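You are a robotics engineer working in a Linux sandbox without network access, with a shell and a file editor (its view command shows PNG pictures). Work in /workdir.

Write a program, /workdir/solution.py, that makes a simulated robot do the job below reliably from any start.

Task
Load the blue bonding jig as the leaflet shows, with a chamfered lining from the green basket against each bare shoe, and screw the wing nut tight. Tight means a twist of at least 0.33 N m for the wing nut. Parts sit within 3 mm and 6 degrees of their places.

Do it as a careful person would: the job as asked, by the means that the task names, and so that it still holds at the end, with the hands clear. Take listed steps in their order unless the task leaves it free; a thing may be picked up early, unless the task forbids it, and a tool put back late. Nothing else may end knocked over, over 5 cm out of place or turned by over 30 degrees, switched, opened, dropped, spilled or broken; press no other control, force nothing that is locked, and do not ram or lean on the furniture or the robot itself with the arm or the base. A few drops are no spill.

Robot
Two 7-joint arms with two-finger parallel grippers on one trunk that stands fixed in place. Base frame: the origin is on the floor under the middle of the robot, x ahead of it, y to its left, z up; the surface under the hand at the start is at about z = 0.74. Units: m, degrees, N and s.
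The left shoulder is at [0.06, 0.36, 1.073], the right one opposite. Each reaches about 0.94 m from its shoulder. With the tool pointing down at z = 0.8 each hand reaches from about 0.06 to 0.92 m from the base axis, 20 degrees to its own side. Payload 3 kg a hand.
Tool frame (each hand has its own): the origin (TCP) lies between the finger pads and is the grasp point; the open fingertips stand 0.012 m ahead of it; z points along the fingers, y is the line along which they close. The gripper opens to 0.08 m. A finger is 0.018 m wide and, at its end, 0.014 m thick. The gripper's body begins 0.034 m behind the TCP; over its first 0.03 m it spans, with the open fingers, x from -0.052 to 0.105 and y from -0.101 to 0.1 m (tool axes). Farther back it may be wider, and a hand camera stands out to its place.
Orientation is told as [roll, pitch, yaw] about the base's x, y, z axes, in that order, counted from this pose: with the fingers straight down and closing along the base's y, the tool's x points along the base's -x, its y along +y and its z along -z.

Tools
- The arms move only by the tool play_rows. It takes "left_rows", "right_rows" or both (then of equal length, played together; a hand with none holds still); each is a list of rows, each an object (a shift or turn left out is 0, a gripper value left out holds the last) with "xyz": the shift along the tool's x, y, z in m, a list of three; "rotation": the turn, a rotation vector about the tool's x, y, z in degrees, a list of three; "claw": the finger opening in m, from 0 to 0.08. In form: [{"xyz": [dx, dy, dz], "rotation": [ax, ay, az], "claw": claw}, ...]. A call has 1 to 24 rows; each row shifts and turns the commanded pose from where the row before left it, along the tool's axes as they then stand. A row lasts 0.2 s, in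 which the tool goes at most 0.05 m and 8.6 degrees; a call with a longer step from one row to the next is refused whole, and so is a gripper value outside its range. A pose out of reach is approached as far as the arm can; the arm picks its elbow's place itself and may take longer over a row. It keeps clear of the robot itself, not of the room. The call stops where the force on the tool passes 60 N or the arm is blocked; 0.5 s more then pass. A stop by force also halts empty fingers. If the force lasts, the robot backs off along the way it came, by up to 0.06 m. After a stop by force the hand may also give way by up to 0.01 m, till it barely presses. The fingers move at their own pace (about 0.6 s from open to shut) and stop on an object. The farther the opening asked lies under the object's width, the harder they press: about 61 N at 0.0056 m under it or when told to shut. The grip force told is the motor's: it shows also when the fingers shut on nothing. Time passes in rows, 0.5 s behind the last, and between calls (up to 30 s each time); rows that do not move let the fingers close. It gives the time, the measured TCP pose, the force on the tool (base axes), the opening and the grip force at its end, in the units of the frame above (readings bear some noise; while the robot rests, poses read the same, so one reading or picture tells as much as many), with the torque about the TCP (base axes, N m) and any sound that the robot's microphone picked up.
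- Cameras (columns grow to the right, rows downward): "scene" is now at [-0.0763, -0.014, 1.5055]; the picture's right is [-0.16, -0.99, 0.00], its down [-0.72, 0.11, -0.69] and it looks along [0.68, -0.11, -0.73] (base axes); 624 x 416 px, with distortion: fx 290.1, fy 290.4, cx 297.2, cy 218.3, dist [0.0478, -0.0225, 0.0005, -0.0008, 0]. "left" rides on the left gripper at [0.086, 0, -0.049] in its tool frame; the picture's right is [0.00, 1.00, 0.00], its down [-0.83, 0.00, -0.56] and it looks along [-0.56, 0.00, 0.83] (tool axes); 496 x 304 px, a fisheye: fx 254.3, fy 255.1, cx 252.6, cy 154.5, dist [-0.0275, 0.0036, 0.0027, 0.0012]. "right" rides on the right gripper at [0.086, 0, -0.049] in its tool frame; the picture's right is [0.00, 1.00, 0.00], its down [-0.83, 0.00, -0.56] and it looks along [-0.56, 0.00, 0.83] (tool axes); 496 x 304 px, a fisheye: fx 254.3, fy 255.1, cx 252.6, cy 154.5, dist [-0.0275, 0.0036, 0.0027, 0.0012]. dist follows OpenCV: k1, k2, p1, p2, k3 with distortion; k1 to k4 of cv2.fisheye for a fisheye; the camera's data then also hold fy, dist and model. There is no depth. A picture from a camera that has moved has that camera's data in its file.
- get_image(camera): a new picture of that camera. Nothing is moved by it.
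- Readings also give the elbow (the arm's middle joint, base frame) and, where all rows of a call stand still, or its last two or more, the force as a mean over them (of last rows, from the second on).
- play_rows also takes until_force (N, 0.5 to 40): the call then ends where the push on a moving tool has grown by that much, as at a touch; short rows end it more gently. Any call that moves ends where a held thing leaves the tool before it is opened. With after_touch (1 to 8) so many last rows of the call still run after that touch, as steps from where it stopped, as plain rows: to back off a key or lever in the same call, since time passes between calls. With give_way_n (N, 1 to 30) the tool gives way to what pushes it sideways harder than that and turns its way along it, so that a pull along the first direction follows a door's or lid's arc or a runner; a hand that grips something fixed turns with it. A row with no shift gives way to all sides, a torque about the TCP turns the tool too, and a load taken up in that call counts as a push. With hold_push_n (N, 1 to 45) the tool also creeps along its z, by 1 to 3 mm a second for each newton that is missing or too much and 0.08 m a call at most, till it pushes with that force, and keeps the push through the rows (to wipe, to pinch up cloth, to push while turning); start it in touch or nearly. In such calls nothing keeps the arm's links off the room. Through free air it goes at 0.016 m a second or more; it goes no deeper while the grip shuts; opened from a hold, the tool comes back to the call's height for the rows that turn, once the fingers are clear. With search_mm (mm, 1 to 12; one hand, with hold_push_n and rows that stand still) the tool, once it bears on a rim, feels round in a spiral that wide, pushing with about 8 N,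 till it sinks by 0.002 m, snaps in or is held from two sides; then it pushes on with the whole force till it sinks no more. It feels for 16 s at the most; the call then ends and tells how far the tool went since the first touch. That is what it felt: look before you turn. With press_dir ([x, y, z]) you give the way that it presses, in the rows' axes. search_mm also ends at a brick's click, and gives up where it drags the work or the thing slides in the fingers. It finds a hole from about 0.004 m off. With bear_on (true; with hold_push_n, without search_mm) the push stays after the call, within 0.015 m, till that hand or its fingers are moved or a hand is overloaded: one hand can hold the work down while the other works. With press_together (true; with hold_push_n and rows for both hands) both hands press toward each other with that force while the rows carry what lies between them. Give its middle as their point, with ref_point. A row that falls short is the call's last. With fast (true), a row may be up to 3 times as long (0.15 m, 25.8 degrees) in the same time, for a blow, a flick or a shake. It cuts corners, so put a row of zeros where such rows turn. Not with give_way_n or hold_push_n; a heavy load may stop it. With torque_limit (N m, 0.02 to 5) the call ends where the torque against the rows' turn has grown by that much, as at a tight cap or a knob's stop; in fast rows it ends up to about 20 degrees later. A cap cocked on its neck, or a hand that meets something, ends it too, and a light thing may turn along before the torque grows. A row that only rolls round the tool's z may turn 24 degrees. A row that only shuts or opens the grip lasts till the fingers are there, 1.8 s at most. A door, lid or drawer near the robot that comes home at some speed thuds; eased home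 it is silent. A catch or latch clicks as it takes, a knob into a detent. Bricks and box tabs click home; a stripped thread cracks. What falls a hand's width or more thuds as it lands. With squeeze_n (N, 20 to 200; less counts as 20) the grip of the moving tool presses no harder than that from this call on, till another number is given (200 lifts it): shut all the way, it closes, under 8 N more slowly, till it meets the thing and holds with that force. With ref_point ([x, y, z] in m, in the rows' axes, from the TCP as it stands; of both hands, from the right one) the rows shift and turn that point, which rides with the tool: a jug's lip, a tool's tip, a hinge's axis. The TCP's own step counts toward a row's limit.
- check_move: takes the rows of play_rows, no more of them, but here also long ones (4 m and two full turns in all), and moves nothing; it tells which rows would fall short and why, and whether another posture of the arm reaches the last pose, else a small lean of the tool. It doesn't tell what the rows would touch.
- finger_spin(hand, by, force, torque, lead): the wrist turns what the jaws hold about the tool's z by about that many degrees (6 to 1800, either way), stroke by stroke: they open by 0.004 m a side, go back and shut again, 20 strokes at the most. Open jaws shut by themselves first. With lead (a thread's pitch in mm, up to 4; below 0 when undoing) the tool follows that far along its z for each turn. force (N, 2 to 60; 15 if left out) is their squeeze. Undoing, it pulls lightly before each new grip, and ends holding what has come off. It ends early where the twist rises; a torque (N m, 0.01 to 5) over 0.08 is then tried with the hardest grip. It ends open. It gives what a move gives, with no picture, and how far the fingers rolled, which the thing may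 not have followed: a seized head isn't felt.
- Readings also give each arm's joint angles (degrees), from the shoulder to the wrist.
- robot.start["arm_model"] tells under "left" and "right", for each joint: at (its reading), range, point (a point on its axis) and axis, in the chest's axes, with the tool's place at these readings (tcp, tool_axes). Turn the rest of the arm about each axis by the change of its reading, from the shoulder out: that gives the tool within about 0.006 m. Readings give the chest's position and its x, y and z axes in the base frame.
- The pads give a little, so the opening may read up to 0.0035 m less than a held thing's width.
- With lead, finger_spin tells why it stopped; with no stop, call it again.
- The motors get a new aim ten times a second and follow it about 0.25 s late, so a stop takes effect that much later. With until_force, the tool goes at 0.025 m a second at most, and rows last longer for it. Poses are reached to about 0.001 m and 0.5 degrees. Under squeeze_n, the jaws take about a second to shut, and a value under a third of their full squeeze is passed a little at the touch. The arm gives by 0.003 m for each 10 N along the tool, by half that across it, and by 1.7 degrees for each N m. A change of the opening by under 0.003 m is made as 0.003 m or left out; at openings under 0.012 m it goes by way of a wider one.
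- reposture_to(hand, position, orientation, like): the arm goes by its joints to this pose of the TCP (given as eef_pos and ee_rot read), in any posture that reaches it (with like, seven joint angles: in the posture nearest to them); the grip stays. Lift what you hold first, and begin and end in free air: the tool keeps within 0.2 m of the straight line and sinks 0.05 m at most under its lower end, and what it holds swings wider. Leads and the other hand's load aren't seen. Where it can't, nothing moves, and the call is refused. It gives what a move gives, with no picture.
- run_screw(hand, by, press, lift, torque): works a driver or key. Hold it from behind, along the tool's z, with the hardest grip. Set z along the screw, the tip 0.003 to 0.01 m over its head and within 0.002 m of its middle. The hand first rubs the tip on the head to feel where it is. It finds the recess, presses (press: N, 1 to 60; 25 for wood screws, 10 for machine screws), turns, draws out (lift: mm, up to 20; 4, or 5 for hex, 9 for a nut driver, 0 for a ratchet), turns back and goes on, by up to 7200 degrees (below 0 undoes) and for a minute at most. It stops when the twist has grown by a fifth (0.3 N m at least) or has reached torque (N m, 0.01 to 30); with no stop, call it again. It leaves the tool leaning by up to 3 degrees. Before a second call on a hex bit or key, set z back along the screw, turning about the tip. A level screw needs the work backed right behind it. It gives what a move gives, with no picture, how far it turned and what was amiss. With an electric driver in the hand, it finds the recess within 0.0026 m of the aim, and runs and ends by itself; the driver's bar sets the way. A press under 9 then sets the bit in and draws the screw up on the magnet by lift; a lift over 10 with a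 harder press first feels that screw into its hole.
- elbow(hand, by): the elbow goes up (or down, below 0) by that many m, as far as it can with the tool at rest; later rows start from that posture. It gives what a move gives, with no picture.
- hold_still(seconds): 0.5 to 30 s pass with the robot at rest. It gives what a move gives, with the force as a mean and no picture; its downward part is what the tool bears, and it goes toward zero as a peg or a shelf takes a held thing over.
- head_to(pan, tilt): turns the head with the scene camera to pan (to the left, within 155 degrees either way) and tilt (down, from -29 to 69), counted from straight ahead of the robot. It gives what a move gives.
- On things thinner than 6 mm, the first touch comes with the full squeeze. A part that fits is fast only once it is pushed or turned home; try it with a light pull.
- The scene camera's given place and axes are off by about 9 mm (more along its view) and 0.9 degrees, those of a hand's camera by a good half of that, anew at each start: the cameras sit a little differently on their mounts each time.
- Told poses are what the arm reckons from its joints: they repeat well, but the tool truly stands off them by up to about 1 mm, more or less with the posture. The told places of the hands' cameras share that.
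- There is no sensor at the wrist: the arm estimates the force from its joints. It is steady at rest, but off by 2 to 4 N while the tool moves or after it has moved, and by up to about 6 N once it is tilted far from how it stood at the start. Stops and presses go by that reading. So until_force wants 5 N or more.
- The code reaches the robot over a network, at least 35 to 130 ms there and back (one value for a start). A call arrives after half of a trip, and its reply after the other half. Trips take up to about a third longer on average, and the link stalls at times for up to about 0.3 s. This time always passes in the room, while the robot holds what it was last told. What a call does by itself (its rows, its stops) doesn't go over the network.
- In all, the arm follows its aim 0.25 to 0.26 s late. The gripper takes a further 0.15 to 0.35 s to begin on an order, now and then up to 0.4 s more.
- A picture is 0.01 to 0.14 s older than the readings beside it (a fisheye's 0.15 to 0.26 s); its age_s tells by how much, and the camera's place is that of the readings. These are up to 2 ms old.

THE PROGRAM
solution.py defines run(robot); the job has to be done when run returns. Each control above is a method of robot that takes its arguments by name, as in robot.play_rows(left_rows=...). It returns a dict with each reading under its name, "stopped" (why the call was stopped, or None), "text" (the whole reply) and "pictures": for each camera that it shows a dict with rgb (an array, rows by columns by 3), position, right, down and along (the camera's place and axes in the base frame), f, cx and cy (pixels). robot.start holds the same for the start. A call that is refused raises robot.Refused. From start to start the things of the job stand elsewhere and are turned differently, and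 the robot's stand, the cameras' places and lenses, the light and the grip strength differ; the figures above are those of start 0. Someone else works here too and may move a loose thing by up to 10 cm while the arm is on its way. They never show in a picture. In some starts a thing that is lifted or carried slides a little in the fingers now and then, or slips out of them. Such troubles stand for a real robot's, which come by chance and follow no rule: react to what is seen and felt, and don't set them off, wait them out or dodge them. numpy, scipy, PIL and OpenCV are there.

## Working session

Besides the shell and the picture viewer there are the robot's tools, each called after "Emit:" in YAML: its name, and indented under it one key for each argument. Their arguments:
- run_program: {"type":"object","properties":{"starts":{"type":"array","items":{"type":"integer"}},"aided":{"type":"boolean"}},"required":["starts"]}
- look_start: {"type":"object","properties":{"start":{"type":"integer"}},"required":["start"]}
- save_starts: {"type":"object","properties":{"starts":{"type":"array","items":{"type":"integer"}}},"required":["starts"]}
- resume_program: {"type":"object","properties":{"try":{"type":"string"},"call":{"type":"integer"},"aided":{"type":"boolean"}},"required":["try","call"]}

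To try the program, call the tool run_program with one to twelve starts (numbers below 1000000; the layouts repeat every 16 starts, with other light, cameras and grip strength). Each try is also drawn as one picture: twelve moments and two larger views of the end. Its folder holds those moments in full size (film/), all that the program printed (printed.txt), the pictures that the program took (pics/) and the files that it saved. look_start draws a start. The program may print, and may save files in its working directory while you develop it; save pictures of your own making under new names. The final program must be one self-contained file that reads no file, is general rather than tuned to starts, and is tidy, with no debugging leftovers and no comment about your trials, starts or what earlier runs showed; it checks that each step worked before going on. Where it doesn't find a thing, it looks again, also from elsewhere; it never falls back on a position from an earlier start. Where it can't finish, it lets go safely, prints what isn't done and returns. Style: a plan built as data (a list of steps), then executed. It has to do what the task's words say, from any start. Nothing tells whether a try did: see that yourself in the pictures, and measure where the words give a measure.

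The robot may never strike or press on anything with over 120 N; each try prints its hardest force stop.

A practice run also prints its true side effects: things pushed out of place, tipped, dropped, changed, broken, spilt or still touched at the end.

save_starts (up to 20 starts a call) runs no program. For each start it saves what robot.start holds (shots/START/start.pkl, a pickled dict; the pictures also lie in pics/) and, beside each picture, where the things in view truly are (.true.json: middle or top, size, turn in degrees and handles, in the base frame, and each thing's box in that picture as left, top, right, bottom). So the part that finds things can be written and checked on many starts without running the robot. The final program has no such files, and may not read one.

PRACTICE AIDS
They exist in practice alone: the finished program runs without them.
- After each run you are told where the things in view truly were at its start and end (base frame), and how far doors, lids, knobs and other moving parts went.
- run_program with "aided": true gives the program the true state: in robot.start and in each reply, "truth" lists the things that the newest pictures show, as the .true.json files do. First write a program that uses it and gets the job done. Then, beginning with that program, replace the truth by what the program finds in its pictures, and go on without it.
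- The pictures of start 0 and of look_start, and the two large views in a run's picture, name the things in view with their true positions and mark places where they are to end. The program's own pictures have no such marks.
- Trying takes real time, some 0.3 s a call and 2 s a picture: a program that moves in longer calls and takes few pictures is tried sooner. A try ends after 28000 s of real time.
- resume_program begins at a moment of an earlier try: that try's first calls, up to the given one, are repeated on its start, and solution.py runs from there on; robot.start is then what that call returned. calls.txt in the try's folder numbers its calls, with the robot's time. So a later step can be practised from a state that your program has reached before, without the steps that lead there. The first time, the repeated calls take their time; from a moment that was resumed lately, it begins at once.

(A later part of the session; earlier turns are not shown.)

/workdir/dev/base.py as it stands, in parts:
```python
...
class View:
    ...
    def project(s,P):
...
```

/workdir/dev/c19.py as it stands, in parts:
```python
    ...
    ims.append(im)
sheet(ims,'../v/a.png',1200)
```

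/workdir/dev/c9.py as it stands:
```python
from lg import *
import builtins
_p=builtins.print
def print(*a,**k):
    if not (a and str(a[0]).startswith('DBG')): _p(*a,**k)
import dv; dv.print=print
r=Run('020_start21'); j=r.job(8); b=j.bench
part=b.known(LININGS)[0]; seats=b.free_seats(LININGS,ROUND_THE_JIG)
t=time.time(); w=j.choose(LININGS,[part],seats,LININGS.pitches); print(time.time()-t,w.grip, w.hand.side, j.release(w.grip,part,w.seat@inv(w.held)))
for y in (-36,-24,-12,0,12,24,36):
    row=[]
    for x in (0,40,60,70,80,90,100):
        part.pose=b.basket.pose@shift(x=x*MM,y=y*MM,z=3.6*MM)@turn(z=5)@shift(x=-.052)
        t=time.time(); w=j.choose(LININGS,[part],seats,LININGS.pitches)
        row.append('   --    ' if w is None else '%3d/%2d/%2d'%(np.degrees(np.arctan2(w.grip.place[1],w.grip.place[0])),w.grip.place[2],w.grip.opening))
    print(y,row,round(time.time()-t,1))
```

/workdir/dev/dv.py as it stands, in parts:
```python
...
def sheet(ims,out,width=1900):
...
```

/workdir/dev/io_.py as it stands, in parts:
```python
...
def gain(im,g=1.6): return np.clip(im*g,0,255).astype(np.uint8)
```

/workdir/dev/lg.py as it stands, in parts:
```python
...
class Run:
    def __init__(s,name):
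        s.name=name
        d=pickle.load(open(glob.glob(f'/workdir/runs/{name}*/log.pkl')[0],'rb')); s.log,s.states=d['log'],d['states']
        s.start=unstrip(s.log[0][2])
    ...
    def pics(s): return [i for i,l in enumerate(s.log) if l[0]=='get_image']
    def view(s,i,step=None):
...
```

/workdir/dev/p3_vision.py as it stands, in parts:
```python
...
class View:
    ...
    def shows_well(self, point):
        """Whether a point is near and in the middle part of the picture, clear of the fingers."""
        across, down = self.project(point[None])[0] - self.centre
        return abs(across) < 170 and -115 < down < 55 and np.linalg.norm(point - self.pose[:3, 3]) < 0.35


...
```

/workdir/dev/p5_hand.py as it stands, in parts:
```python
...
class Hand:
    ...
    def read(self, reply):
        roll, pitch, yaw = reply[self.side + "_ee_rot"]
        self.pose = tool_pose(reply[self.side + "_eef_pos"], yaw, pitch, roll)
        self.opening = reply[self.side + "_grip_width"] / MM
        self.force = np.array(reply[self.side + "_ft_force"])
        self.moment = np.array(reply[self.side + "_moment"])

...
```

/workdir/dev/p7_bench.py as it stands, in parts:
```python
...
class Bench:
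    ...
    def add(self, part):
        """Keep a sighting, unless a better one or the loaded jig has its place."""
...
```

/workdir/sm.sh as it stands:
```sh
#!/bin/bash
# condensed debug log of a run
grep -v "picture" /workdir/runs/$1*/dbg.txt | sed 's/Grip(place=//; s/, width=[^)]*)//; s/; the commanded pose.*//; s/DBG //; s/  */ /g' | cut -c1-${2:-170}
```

Emit:
run_program:
  starts: [3,12]
  aided: true

```text
start 3: the program ran to its end; ended at 679 s after 200 calls; force stops 0; side effects: none; picture: runs/024_start3/film.png
truly, at the start (base frame, m): clamp ring middle [0.567, -0.209, 0.748], turned 20.0 degrees; spreader cone middle [0.651, 0.012, 0.754], turned 90.0 degrees; chamfered lining middle [0.494, 0.206, 0.754], turned -22.0 degrees; bare clutch shoe middle [0.37, -0.128, 0.751], turned -116.0 degrees; chamfered lining middle [0.549, 0.201, 0.754], turned -15.0 degrees; bare clutch shoe middle [0.424, -0.227, 0.751], turned -97.0 degrees; chamfered lining middle [0.599, 0.176, 0.754], turned -8.0 degrees; bare clutch shoe middle [0.33, -0.221, 0.751], turned -162.0 degrees; thick washer middle [0.341, 0.02, 0.755], turned 89.0 degrees; wing nut middle [0.695, -0.064, 0.752], turned 39.0 degrees; green basket middle [0.55, 0.195, 0.779], turned -16.0 degrees; leaflet middle [0.851, 0.004, 0.873], turned -87.0 degrees; red-taped bundle middle [0.496, -0.36, 0.751], turned 79.0 degrees; washer rest middle [0.341, 0.02, 0.747], turned -91.0 degrees; blue-taped bundle middle [0.617, -0.41, 0.751], turned -99.0 degrees
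truly, at the end (base frame, m): clamp ring middle [0.567, -0.209, 0.748], turned 20.0 degrees; spreader cone middle [0.651, 0.012, 0.754], turned 90.0 degrees; chamfered lining middle [0.494, 0.206, 0.754], turned -22.0 degrees; bare clutch shoe middle [0.387, -0.179, 0.776], turned -56.0 degrees; chamfered lining middle [0.549, 0.201, 0.754], turned -15.0 degrees; bare clutch shoe middle [0.519, -0.035, 0.765], turned -59.0 degrees; chamfered lining middle [0.599, 0.176, 0.754], turned -8.0 degrees; bare clutch shoe middle [0.387, -0.172, 0.758], turned 127.0 degrees; thick washer middle [0.341, 0.02, 0.755], turned 89.0 degrees; wing nut middle [0.695, -0.064, 0.752], turned 39.0 degrees; brown mailer front wall middle [0.371, -0.649, 0.742], turned to 0.0 degrees (shut 90.0, open 0.0); brown mailer right front ear middle [0.374, -0.768, 0.742], turned to -0.0 degrees (shut 90.0, open 0.0); brown mailer left front ear middle [0.371, -0.53, 0.742], turned to -0.0 degrees (shut 90.0, open 0.0); brown mailer middle [0.459, -0.648, 0.742], turned -89.0 degrees; brown mailer right outer wall middle [0.46, -0.773, 0.742], turned to 0.0 degrees (shut 90.0, open 0.0); brown mailer left outer wall middle [0.457, -0.523, 0.742], turned to 0.0 degrees (shut 90.0, open 0.0)
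truly, parts that move: brown mailer front wall turns from 90 (shut) to 0 (open) degrees: 0 at the start, 0 to 0 on the way, 0 at the end; brown mailer right front ear turns from 90 (shut) to 0 (open) degrees: -0 at the start, -0 to -0 on the way, -0 at the end; brown mailer left front ear turns from 90 (shut) to 0 (open) degrees: -0 at the start, -0 to -0 on the way, -0 at the end; brown mailer right outer wall turns from 90 (shut) to 0 (open) degrees: 0 at the start, 0 to 0 on the way, 0 at the end; brown mailer left outer wall turns from 90 (shut) to 0 (open) degrees: 0 at the start, 0 to 0 on the way, 0 at the end; brown mailer left inner wall turns from 90 (shut) to 0 (open) degrees: 0 at the start, 0 to 0 on the way, 0 at the end; brown mailer left wall top turns from 90 (shut) to 0 (open) degrees: 0 at the start, 0 to 0 on the way, 0 at the end; brown mailer left back ear turns from 90 (shut) to 0 (open) degrees: 0 at the start, 0 to 0 on the way, 0 at the end
Trouble: the shoe slipped from the fingers.
Trouble: the fingers met something at the shoe.
Trouble: the shoe slipped from the fingers.
Trouble: the shoe slipped from the fingers.
Trouble: the right arm was held up: the arm fell short.
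Trouble: the right arm was held up: the arm fell short.
Trouble: no hand can bring the shoe to its seat.
Trouble: no hand can bring the shoe to its seat.
Trouble: no hand can bring the shoe to its seat.
Trouble: no hand can bring the shoe to its seat.
Trouble: no hand can bring the shoe to its seat.
Trouble: no hand can bring the shoe to its seat.
Trouble: the right arm was held up: the arm fell short.
NOT DONE put the second shoe on its pins

start 12: the program ran to its end; ended at 817 s after 217 calls; force stops 0; side effects: bj washer on the floor; picture: runs/024_start12/film.png
truly, at the start (base frame, m): clamp ring middle [0.849, -0.159, 0.747], turned 142.0 degrees; spreader cone middle [0.823, 0.045, 0.753], turned 136.0 degrees; chamfered lining middle [0.486, 0.118, 0.753], turned 23.0 degrees; bare clutch shoe middle [0.679, -0.168, 0.75], turned 91.0 degrees; chamfered lining middle [0.53, 0.153, 0.753], turned 30.0 degrees; bare clutch shoe middle [0.658, -0.273, 0.75], turned 21.0 degrees; chamfered lining middle [0.583, 0.171, 0.753], turned 37.0 degrees; bare clutch shoe middle [0.772, -0.363, 0.75], turned 130.0 degrees; thick washer middle [0.542, -0.077, 0.754], turned 156.0 degrees; wing nut middle [0.799, -0.052, 0.751], turned -91.0 degrees; washer rest middle [0.542, -0.077, 0.746], turned -24.0 degrees; green basket middle [0.534, 0.15, 0.778], turned 29.0 degrees; door lever middle [0.675, 0.758, 1.021], turned to -0.0 degrees (shut 0.0, open 40.0)
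truly, at the end (base frame, m): clamp ring middle [0.849, -0.159, 0.747], turned 142.0 degrees; spreader cone middle [0.823, 0.045, 0.753], turned 136.0 degrees; chamfered lining middle [0.486, 0.118, 0.753], turned 23.0 degrees; bare clutch shoe middle [0.671, -0.257, 0.757], turned -150.0 degrees; chamfered lining middle [0.53, 0.153, 0.753], turned 30.0 degrees; bare clutch shoe middle [0.706, -0.234, 0.766], turned 31.0 degrees; chamfered lining middle [0.583, 0.171, 0.753], turned 37.0 degrees; bare clutch shoe middle [0.65, -0.009, 0.764], turned 100.0 degrees; thick washer middle [0.31, -0.186, 0.002], turned -32.0 degrees; wing nut middle [0.799, -0.052, 0.751], turned -91.0 degrees; door middle [0.491, 0.98, 0.999], turned to 0.0 degrees (shut 0.0, open 100.0)
truly, parts that move: door lever turns from 0 (shut) to 40 (open) degrees: -0 at the start, -0 to -0 on the way, -0 at the end; door turns from 0 (shut) to 100 (open) degrees: 0 at the start, 0 to 0 on the way, 0 at the end; brown mailer left inner wall turns from 90 (shut) to 0 (open) degrees: 0 at the start, 0 to 0 on the way, 0 at the end; brown mailer left front ear turns from 90 (shut) to 0 (open) degrees: -0 at the start, -0 to -0 on the way, -0 at the end; brown mailer left wall top turns from 90 (shut) to 0 (open) degrees: 0 at the start, 0 to 0 on the way, 0 at the end; brown mailer left back ear turns from 90 (shut) to 0 (open) degrees: 0 at the start, 0 to 0 on the way, 0 at the end; brown mailer left lid wing turns from 90 (shut) to 0 (open) degrees: 0 at the start, 0 to 0 on the way, 0 at the end; brown mailer left outer wall turns from 90 (shut) to 0 (open) degrees: 0 at the start, 0 to 0 on the way, 0 at the end
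Trouble: the shoe slipped from the fingers.
Trouble: the shoe slipped from the fingers.
Trouble: the shoe slipped from the fingers.
Trouble: the right arm was held up: the arm fell short.
Trouble: the right arm was held up: the arm fell short.
Trouble: no hand can bring the shoe to its seat.
Trouble: no hand can bring the shoe to its seat.
Trouble: no hand can bring the shoe to its seat.
Trouble: no hand can bring the shoe to its seat.
Trouble: no hand can bring the shoe to its seat.
Trouble: no hand can bring the shoe to its seat.
Trouble: no hand can bring the shoe to its seat.
NOT DONE put the second shoe on its pins
```

```bash
cd /workdir; ./sm.sh 024_start3 140 | grep -v "survey\|grasp off\|width\|line up" | sed 's/sighting shoe/S/; s/ True//' | head -90
```

```text
== step 0 find the jig call 0 cpu 1
== step 1 find the parts call 3 cpu 1
calibrated right 5 [-1.63 -3.6 -1.53 0.06 0.52 0.29] [502.41 -8. 754.64 -0.01 0.02 0.62]
calibrated left 5 [ 0.76 0.1 1.88 0.29 -0.49 0.34] [502.85 -8.04 754.39 -0.15 0.01 0.78]
== step 2 put the first shoe on its pins call 38 cpu 31
choose 1.9 left [30.3 0. 10.5] 80.0 lean 0 0 0 0
again shoe 1.67 [ 0. -1.1 -0.31 0. 0. -0.2 ]
close 0.93 557 [ 0.35 0.06 -0.07 0. 0. -0.04]
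DROP at [-26.96 -54.13 48.6 ] 11.81779730400558
Trouble: the shoe slipped from the fingers.
S 0 1 1.48 [ 423.58 -224.8 752.15] 1
S 0 1 1.57 [ 330.83 -219.38 751.99] 1
S 0 15 1.12 [ 422.82 -216.38 763.78] 3
S 0 15 1.42 [ 334.45 -211.04 763.89] 6
S 0 29 1.06 [ 342.1 -205.41 779.77] 180
S 90 1 1.42 [ 453.84 -168.2 757.25] 90
S 90 1 1.3 [ 367.58 -379.83 758.48] 90
S 90 1 1.78 [ 698.25 -106.37 757.55] 99
S 90 1 1.19 [ 375.11 -336.36 758.5 ] 90
S 90 15 1.28 [ 369.56 -356.83 772. ] 88
S 90 15 1.62 [ 684.19 -103.85 772.7 ] 81
S 90 15 1.33 [ 453.07 -164.16 765.7 ] 91
S 90 15 1.27 [ 376.53 -321.16 772.29] 90
S 90 15 1.13 [ 375.56 -272.72 772.17] 107
S 90 29 1.45 [ 373.58 -337.35 785.77] 85
S 90 29 1.15 [ 376.7 -258.39 786.63] 107
S 90 29 1.07 [ 372.85 -165.67 786.32] 76
S 90 29 1.05 [ 450.11 -151.65 788.45] 102
S -90 1 1.2 [ 367.03 -376.08 759.4 ] 90
S -90 1 1.2 [ 375.96 -293.06 758.56] 74
S -90 15 1.7 [ 683.43 -103.82 773.48] 82
S -90 15 1.32 [ 374.51 -336.26 772.47] 90
S -90 15 1.01 [ 377.94 -315.3 772.46] 90
S -90 15 1.19 [ 376.21 -275.38 771.76] 73
S -90 29 1.36 [ 376.55 -318.31 786.46] 90
S -90 29 1.2 [ 377.19 -260.99 786.29] 73
choose 1.9 left [30.3 0. 10.5] 80.0 lean 0 0 0 0
again shoe 1.69 [ 0.99 -0.79 -0.49 0. 0. 0.36]
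close 0.96 557 [ 0.15 0.37 -0.59 0. 0. -0.16]
 [60] stopped: stopped in row 6 (left hand): the force on the tool changed by as much as was asked
Trouble: the fingers met something at the shoe.
choose 2.0 right [30.3 0. 10.5] 80.0 lean 0 0 0 0
again shoe 1.59 [ 0.21 -0.83 0.42 -0. -0. -0.33]
close 0.86 504 [ 0.22 0.29 -0.16 -0. -0. -0.18]
DROP at [ -8.07 -75.61 36.6 ] -1.0805677798802549
Trouble: the shoe slipped from the fingers.
choose 0.5 right [30.3 0. 10.5] 80.0 lean 0 0 0 0
again shoe 1.55 [-0.44 1.11 -0.03 -0. 0. -0.26]
close 0.75 504 [ 0.23 0.11 -0.44 -0. 0. -0.01]
held 0.85 504 [-0.66 0.13 -0.73 0.23 -1.36 0.29]
held 0.86 504 [-0.85 0.06 -0.59 0.1 -1.32 -0.01]
lowered 0.59375 0.0 1.6204644446821126 [ 0.2 -1.1 0.3]
seated shoe 0.85 [-0.43 0.53 2.18 0.35 1.53 0.09] 1.4257626128847836 1.5689243126581098
== step 3 put the second shoe on its pins call 99 cpu 67
choose 2.6 right [30.3 0. 11.34] 80.0 lean 0 0 8 8
again shoe 1.52 [1.64 0.38 0.02 0. 0. 0.32]
close 0.72 504 [ 0.12 0.83 -0.17 0. 0. -0.29]
DROP at [-119.52 -129.06 45.6 ] 45
Trouble: the shoe slipped from the fingers.
choose 0.8 right [30.3 0. 10.5] 80.0 lean 0 0 0 0
again shoe 1.51 [ -0.96 -0.07 19.17 179.48 -13.63 0. ]
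choose 11.7 right [31.45 -0. 12.52] 80.0 lean 180 105 23 53
again shoe 1.29 [ 1.82 -1.02 -0.18 0. 0. 0.45]
close 0.85 511 [-0.82 0.47 0.38 -0. 0. -0.06]
held 0.36 511 [ 0.71 -0.17 1.33 -0.74 -0.99 -1.42]
held 0.83 511 [ 1.73 -0.15 4.11 -0.93 0.69 -1.38]
S 0 1 1.02 [ 267.46 -146.1 752.83] 163
S 0 15 0.93 [ 270.85 -147.84 765.89] 18
S 90 1 1.33 [ 381.26 -174.47 759.12] 90
S 90 1 1.42 [426.54 91.87 758.35] 93
S 90 1 1.54 [ 459.56 -177.27 759.6 ] 89
S 90 15 1.26 [ 619.39 -265.05 771.98] 88
S 90 15 1.35 [424.48 94.98 772.32] 88
S 90 15 1.34 [ 380.22 -175.89 773.61] 98
S 90 15 1.21 [ 451.89 -178.87 771.09] 88
S 90 29 1.25 [ 616.28 -266.24 785.64] 88
S 90 29 1.31 [421.73 93.47 786.4 ] 90
S 90 29 1.19 [ 578.11 -251.66 786.46] 90
S 90 29 1.07 [ 442.77 -181.42 786.12] 89
S -90 1 1.31 [ 634.94 -268.17 758.28] 90
S -90 1 1.32 [ 608.08 -259.26 758.45] 90
S -90 1 1.0 [ 379.7 -174.54 759.04] 99
S -90 15 1.25 [ 624.64 -265.2 772.5 ] 90
S -90 15 1.25 [ 596.01 -256.51 772.44] 90
S -90 15 1.35 [415.96 49.96 772.46] 90
S -90 29 1.34 [ 609.73 -262.13 786.58] 90
S -90 29 1.32 [ 578.02 -252. 786.44] 90
S -90 29 1.37 [ 612.33 -263.69 786.17] 90
choose 5.5 right [36.1 -0. 8.2] 80.0 lean 89 30 14 45
again shoe 1.59 [ 2.5 1.2 0.86 -1.28 2.09 1. ]
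```

View /workdir/runs/024_start12/film.png

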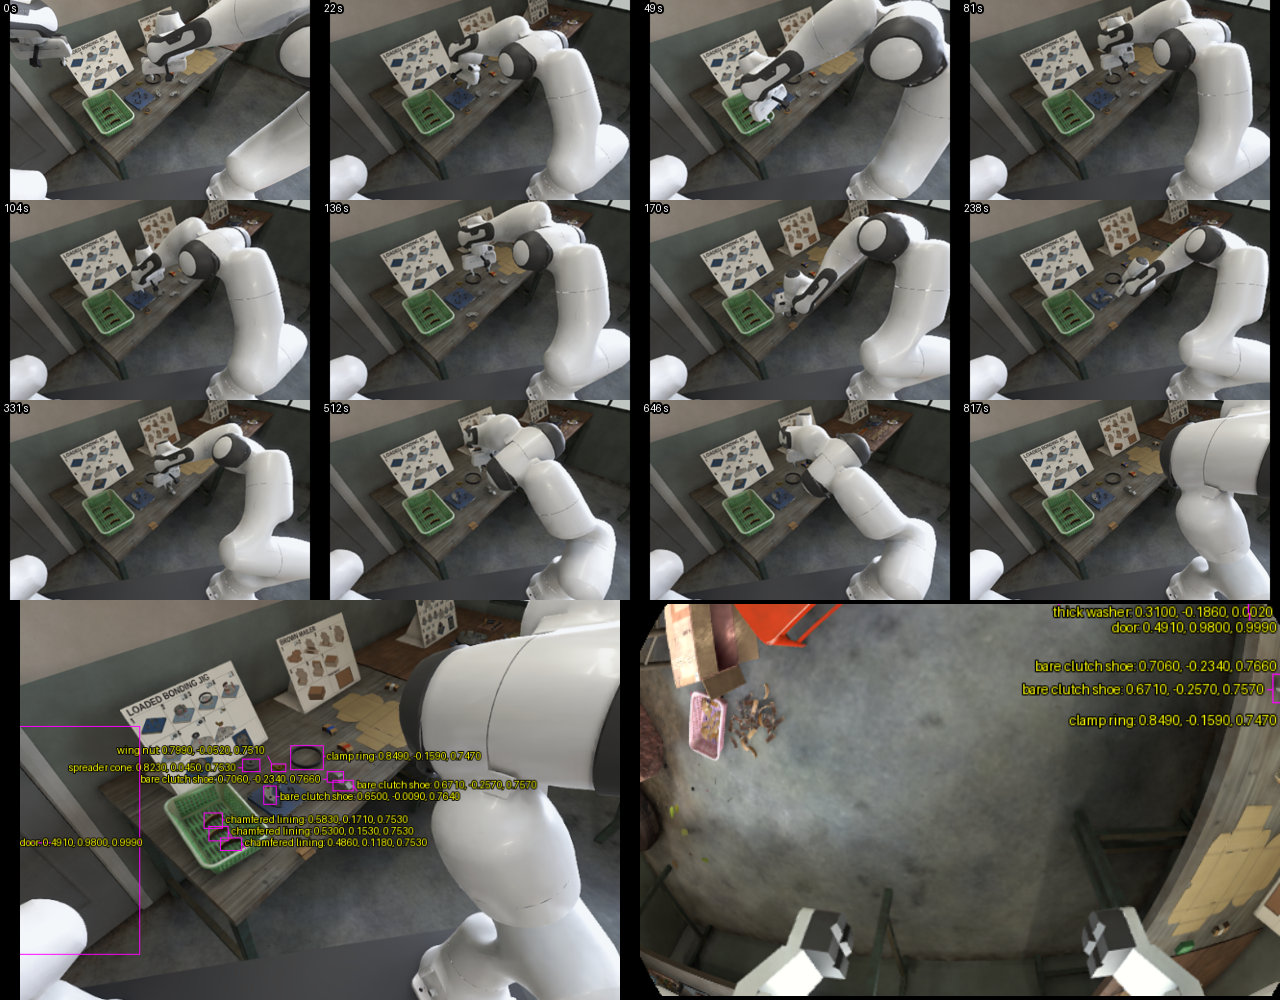

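```bash
cd /workdir; for s in 3 12; do ./sm.sh 024_start$s/ 150 | grep -v "survey\|grasp off\|width\|line up\|sighting" | awk -v s=$s '(s==12 && NR>4) || NR>36' | head -48; echo; done
```

```text
grep: /workdir/runs/024_start3/*/dbg.txt: No such file or directory
grep: /workdir/runs/024_start12/*/dbg.txt: No such file or directory
```

```bash
cd /workdir/dev; cat > c20.py <<'E'
exec(open('c9.py').read().split("r=Run(")[0])
r=Run('024_start12')
print([t for t in r.log[r.pics()[8]][2]['truth'] if 'shoe' in str(t)][:1])
print({k:[np.round(x,3).tolist() for x in v] for k,v in r.start['arm_model']['right'].items()})
last=None
for i,l in enumerate(r.log):
    if l[0]=='get_image':
        w=[t['middle'] for t in l[2].get('truth',[]) if t.get('name')=='thick washer']
        if w and w!=last: print(i,'washer',w); last=w
    elif 'right_rows' in l[1] and len(l[1]['right_rows'])>12 and i>40 and i<175: print(i,np.round(l[2]['right_eef_pos'],2),np.round(l[2]['right_ee_rot']).astype(int),np.round(l[2]['right_joint angles']).astype(int))
E
python c20.py
```

```text
[{'name': 'bare clutch shoe', 'centre': [0.679, -0.168, 0.75], 'size': [0.033, 0.077, 0.02], 'yaw': 91.0, 'tilt': 0, 'foot_top_z': [0.74, 0.76]}]Traceback (most recent call last):
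  File "/workdir/dev/c20.py", line 4, in <module>
    print({k:[np.round(x,3).tolist() for x in v] for k,v in r.start['arm_model']['right'].items()})
              ~~~~~~~~^^^^^
    return _wrapfunc(a, 'round', decimals=decimals, out=out)
    return _wrapit(obj, method, *args, **kwds)
    result = getattr(arr, method)(*args, **kwds)
numpy._core._exceptions._UFuncOutputCastingError: Cannot cast ufunc 'multiply' output from dtype('float64') to dtype('bool') with casting rule 'same_kind'
```

```bash
cd /workdir; sed -i 's#runs/$1\*/dbg#runs/$1/dbg#' sm.sh; sed -i "s#runs/{name}\*/log#runs/{name}/log#" dev/lg.py; for s in 3 12; do ./sm.sh 024_start$s 110 | grep -v "survey\|grasp off\|width\|line up\|sighting\|^close" | awk -v s=$s '(s==12 && NR>4) || NR>31' | head -36; echo; done
cd dev; sed -i "s/^print({k.*/print(r.start['arm_model']['right'])/; s/t\['middle'\]/t['centre']/; s/^print(\[t for.*//" c20.py; python c20.py
```

```text
again shoe 1.29 [ 1.82 -1.02 -0.18 0. 0. 0.45]
held 0.36 511 [ 0.71 -0.17 1.33 -0.74 -0.99 -1.42]
held 0.83 511 [ 1.73 -0.15 4.11 -0.93 0.69 -1.38]
choose 5.5 right [36.1 -0. 8.2] 80.0 lean 89 30 14 45
again shoe 1.59 [ 2.5 1.2 0.86 -1.28 2.09 1. ]
held 0.91 545 [-0.08 0.07 0.49 0.4 0.37 0.6 ]
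held 0.9 545 [-0.25 0.1 0.65 0.36 0.49 0.59]
Trouble: the right arm was held up: the arm fell short.
Trouble: the right arm was held up: the arm fell short.
choose 8.5 right [30.3 0. 16.15] 80.0 lean 72 0 56 16
again shoe 0.5 [-2.39 -8.64 0.63 6.91 6.36 16.2 ]
Trouble: no hand can bring the shoe to its seat.
Trouble: no hand can bring the shoe to its seat.
choose 9.1 left [30.3 0. 9.75] 80.0 lean 95 30 33 38
again shoe 0.0 [ 1.75 -2.8 2.42 -3.99 -16.52 -4.63]
Trouble: no hand can bring the shoe to its seat.
Trouble: no hand can bring the shoe to its seat.
 [181] ['right hand out of reach, approached as far as the arm can: row 11 (row 11: joint 1 at its end (1 is a
 [182] ['right hand out of reach, approached as far as the arm can: row 1 (row 1: joint 1 at its end (1 is at 
Trouble: no hand can bring the shoe to its seat.
Trouble: no hand can bring the shoe to its seat.
 [193] ['right hand out of reach, approached as far as the arm can: row 5 (row 5: joint 1 at its end (1 is at 
choose 16.7 right [30.3 0. 9.75] 80.0 lean 97 0 47 52
 [196] ['right hand out of reach, approached as far as the arm can: row 7 (row 7: joint 1 at its end (1 is at 
Trouble: the right arm was held up: the arm fell short.
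NOT DONE put the second shoe on its pins

choose 0.4 right [30.3 0. 10.5] 80.0 lean 0 0 0 0
again shoe 1.59 [ 0.54 0.06 -0.19 -0. 0. 0.68]
DROP at [-32.15 -57.93 63.6 ] 2.8520388984388525
Trouble: the shoe slipped from the fingers.
choose 0.6 right [30.3 0. 10.5] 80.0 lean 0 0 0 0
again shoe 1.61 [-1.45 -0.66 -0.33 -0. -0. -0.5 ]
DROP at [-26.59 -26.15 69.6 ] -24.426984391062785
 [72] ['heard: thud']
Trouble: the shoe slipped from the fingers.
choose 0.8 right [30.3 0. 10.5] 80.0 lean 0 0 0 0
again shoe 1.6 [-1.55 0.89 -0.05 0. 0. -0.35]
held 0.85 557 [-0.73 0.08 -0.22 0.55 0.48 1.24]
held 0.86 557 [-0.79 0.08 -0.19 0.54 0.52 1.25]
lowered 0.0 0.0 0.835654438581579 [ 1. -2.1 0.6]
seated shoe 0.88 [ 0.03 -0.04 1.11 -1.16 -0.12 -0.31] 1.173902628654158 1.2093857829241108
== step 3 put the second shoe on its pins call 97 cpu 32
choose 1.0 right [30.3 0. 10.5] 80.0 lean 0 0 0 0
again shoe 1.66 [-1.46 1.81 -0.24 -0. 0. -0.75]
DROP at [-34.7 -3.93 63.6 ] 45
Trouble: the shoe slipped from the fingers.
choose 1.4 right [30.3 0. 10.5] 80.0 lean 0 0 0 0
again shoe 1.61 [ 1.58 0.33 19.35 179.3 -15.81 0. ]
choose 9.6 right [31.45 -0. 12.52] 80.0 lean 180 105 23 53
again shoe 1.46 [-0.2 0.92 0.16 -0. 0. -0.06]
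held 0.81 502 [ 0.55 -0.26 0.56 -0.62 -0.24 -0.66]
held 0.74 506 [ 0.36 -0.23 0.94 -0.9 1.62 -0.88]
choose 12.7 right [30.3 0. 9.75] 80.0 lean 89 0 37 52
again shoe 1.75 [-2.04 1.19 -2.41 -0.41 -2.05 0.79]
choose 2.6 right [34.4 -0.78 9.75] 36 lean 91 90 15 15
again shoe 1.85 [ 1.09 0.14 1.47 -0.06 1.31 0.16]
held 0.79 174 [ 0.33 -0.11 0.37 -0.31 -0.31 -0.7 ]
held 0.86 167 [-0.71 -0.33 1.26 -0.59 -4.78 0.53]
Trouble: the right arm was held up: the arm fell short.
Trouble: the right arm was held up: the arm fell short.
choose 5.3 right [39.9 -1.5 9.75] 36 lean 87 90 12 30
again shoe 0.41 [ 1.6 5.2 -7.72 -11.02 3.45 -1.1 ]

{'at': [19.04, -4.45, 4.94, 132.12, 0.53, 52.3, 23.64], 'range': [[-164.0, 164.0], [-99.0, 99.0], [-164.0, 164.0], [6.0, 174.0], [-164.0, 164.0], [-33.0, 179.0], [-209.0, 119.0]], 'point': [[0.06, -0.36, 0.0], [0.06, -0.36, 0.0], [0.0368, -0.368, 0.315], [0.112, -0.3345, 0.3214], [0.4362, -0.1917, 0.1519], [0.4362, -0.1917, 0.1519], [0.5168, -0.1563, 0.045]], 'axis': [[0.0, 0.0, 1.0], [-0.3263, 0.9453, 0.0], [-0.0734, -0.0253, 0.997], [-0.4062, 0.9138, -0.0067], [0.7248, 0.3177, -0.6114], [-0.4011, 0.916, 0.0006], [0.0, 0.0006, -1.0]], 'slides': [False, False, False, False, False, False, False], 'tcp': [0.5168, -0.1562, -0.055], 'tool_axes': [[-1.0, 0.0, 0.0], [0.0, 1.0, 0.0006], [0.0, 0.0006, -1.0]]}
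3 washer [[0.542, -0.077, 0.754]]
53 [ 0.67 -0.11  0.82] [-6  3 20] [25 40 -2 99 -7 45  9]
71 [ 0.65 -0.08  0.82] [  4 -24 103] [-11  46  36 102  -1  40 -87]
77 [ 0.68 -0.18  0.93] [ 0 22 17] [12 40  6 79 -4 83  2]
78 washer [[0.31, -0.186, 0.002]]
79 [ 0.77 -0.36  0.82] [  0   0 130] [ -18   50   22   85  -22   50 -118]
89 [ 0.65 -0.01  0.8 ] [  0   0 100] [ 13  47  20  93 -21  44 -57]
108 [ 0.63 -0.07  0.82] [   2   45 -141] [ -14   46   37  107 -153    8  -63]
114 [ 0.59 -0.08  0.92] [ 0 25 49] [  3  38  34  91 -25  83  -5]
129 [ 0.7  -0.23  0.8 ] [  0  52 120] [  8  45  16 101 -81  63 -41]
137 [ 0.71 -0.24  0.93] [ 0 22 11] [ -4  45  22  72 -14  88   7]
141 [ 0.62 -0.08  0.84] [ -1  15 102] [-10  44  45 104 -55  60 -39]
149 [ 0.7  -0.24  0.8 ] [ 0 15 30] [-14  53  33  86 -34  66   0]
159 [ 0.84 -0.2   0.84] [ -3  12 157] [ -15   67   46   66  -56   56 -121]
161 [ 0.38 -0.59  1.05] [  0   1 -20] [-74 -30  36 147  19  61 -31]
```

```bash
cd /workdir/dev; cat > c21.py <<'E'
exec(open('c9.py').read().split("r=Run(")[0])
ims=[]
for name in sys.argv[1:]:
    r=Run(name); seen=set()
    for i in r.pics()[1:]:
        for t in r.log[i][2].get('truth',[]):
            if 'shoe' in t['name'] and (t['tilt']>3 or t['foot_top_z'][0]>0.748):
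                key=tuple(np.round(t['centre'],2)); v=r.view(i); c=np.array(t['centre'])
                if key in seen or not v.shows_well(c): continue
                seen.add(key); u=v.project(c[None])[0].astype(int)
                im=cv2.copyMakeBorder(gain(v.rgb[:,:,::-1],1.5),70,70,70,70,0)[u[1]:u[1]+140,u[0]:u[0]+140][::-1,::-1]
                im=cv2.resize(im,None,fx=2,fy=2,interpolation=cv2.INTER_CUBIC); cv2.putText(im,f"{name[9:]}/{i} t{t['tilt']} z{t['foot_top_z'][0]}",(2,14),0,.5,(0,255,255)); ims.append(im)
sheet(ims,'../v/a.png',1700)
E
python c21.py 024_start3 024_start12; grep -n "fell short" -B3 ../runs/024_start12/dbg.txt | grep -v sighting | cut -c1-200 | head -8;  python - <<'E'
exec(open('c9.py').read().split("r=Run(")[0])
for name,ids in (('024_start12',range(149,166)),('024_start3',range(140,152))):
  r=Run(name)
  for i in ids:
    l=r.log[i]
    if 'right_rows' in l[1]: print(i,len(l[1]['right_rows']),np.round(l[2]['right_eef_pos'],3).tolist(),np.round(l[2]['right_ee_rot']).astype(int),np.round(l[2]['right_joint angles']).astype(int),l[2]['right_ft_force'],l[2]['right_grip_width'])
E
```

```text
151-   [150] picture
152-DBG held 0.79 174 [ 0.33 -0.11  0.37 -0.31 -0.31 -0.7 ]
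153-DBG held 0.86 167 [-0.71 -0.33  1.26 -0.59 -4.78  0.53]
154:Trouble: the right arm was held up: the arm fell short.
155:Trouble: the right arm was held up: the arm fell short.
149 15 [0.702, -0.236, 0.801] [ 0 15 30] [-14  53  33  86 -34  66   0] [1.0, -1.7, -1.2] 0.0198
151 4 [0.705, -0.234, 0.786] [ 0 16 29] [-13  55  33  84 -35  67   2] [0.6, -1.2, 11.8] 0.0198
152 4 [0.703, -0.235, 0.789] [ 0 15 29] [-14  55  34  85 -35  66   2] [-0.8, -0.8, -2.6] 0.0198
153 6 [0.7, -0.236, 0.793] [ 0 15 29] [-14  54  33  86 -35  66   2] [0.8, -2.3, -3.3] 0.0198
154 1 [0.7, -0.236, 0.793] [ 0 15 29] [-14  54  33  86 -35  66   2] [0.7, -2.4, -3.3] 0.0198
155 1 [0.7, -0.236, 0.793] [ 0 15 29] [-14  54  33  86 -35  66   2] [0.9, -2.4, -1.2] 0.03
156 7 [0.7, -0.236, 0.851] [ 0 15 29] [-15  48  35  87 -32  70   0] [-0.1, -1.3, -1.5] 0.03
157 5 [0.708, -0.236, 0.929] [ 0 22 11] [-12  48  35  73 -23  89  12] [1.4, -1.8, -0.1] 0.0798
159 21 [0.839, -0.195, 0.845] [ -3  12 157] [ -15   67   46   66  -56   56 -121] [0.9, -2.3, 1.2] 0.0363
161 24 [0.376, -0.594, 1.046] [  0   1 -20] [-74 -30  36 147  19  61 -31] [1.5, 0.1, -0.2] 0.0363
162 5 [0.3, -0.66, 1.079] [  0   0 -50] [-84 -34  30 146  18  65 -17] [0.9, -0.4, -1.0] 0.0363
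140 3 [0.461, -0.178, 0.798] [ -4 -16 120] [   9   17   15  146   39   19 -133] [-0.9, 0.5, 0.6] 0.0801
142 2 [0.462, -0.178, 0.795] [ -4 -15 120] [   9   18   15  146   39   18 -134] [-0.7, 0.7, 0.0] 0.0801
143 2 [0.461, -0.178, 0.795] [ -5 -15 119] [   9   18   16  146   40   17 -134] [-0.4, 0.1, -0.5] 0.0801
144 2 [0.461, -0.178, 0.794] [ -5 -15 120] [   9   18   16  146   40   17 -134] [-0.5, 0.3, -1.0] 0.0801
145 18 [0.462, -0.177, 0.764] [ -5 -15 120] [   7   24   17  144   42   13 -138] [0.1, -1.0, 0.5] 0.0801
146 1 [0.462, -0.177, 0.765] [ -5 -15 120] [   7   24   18  144   42   13 -138] [0.2, -0.9, 0.5] 0.0764
147 6 [0.462, -0.177, 0.787] [ -5 -15 120] [   8   20   16  146   40   16 -135] [1.1, -0.1, -2.5] 0.0764
148 13 [0.38, -0.168, 0.794] [  0  45 120] [102  29 -52 150 -36  34 -36] [-0.2, 0.4, 0.1] 0.0764
150 4 [0.379, -0.165, 0.78] [  1  45 120] [100  32 -50 149 -33  32 -37] [0.4, 0.9, 33.8] 0.0767
151 4 [0.38, -0.167, 0.782] [  1  44 121] [100  32 -50 149 -34  32 -37] [0.7, 0.9, -1.4] 0.0767
```

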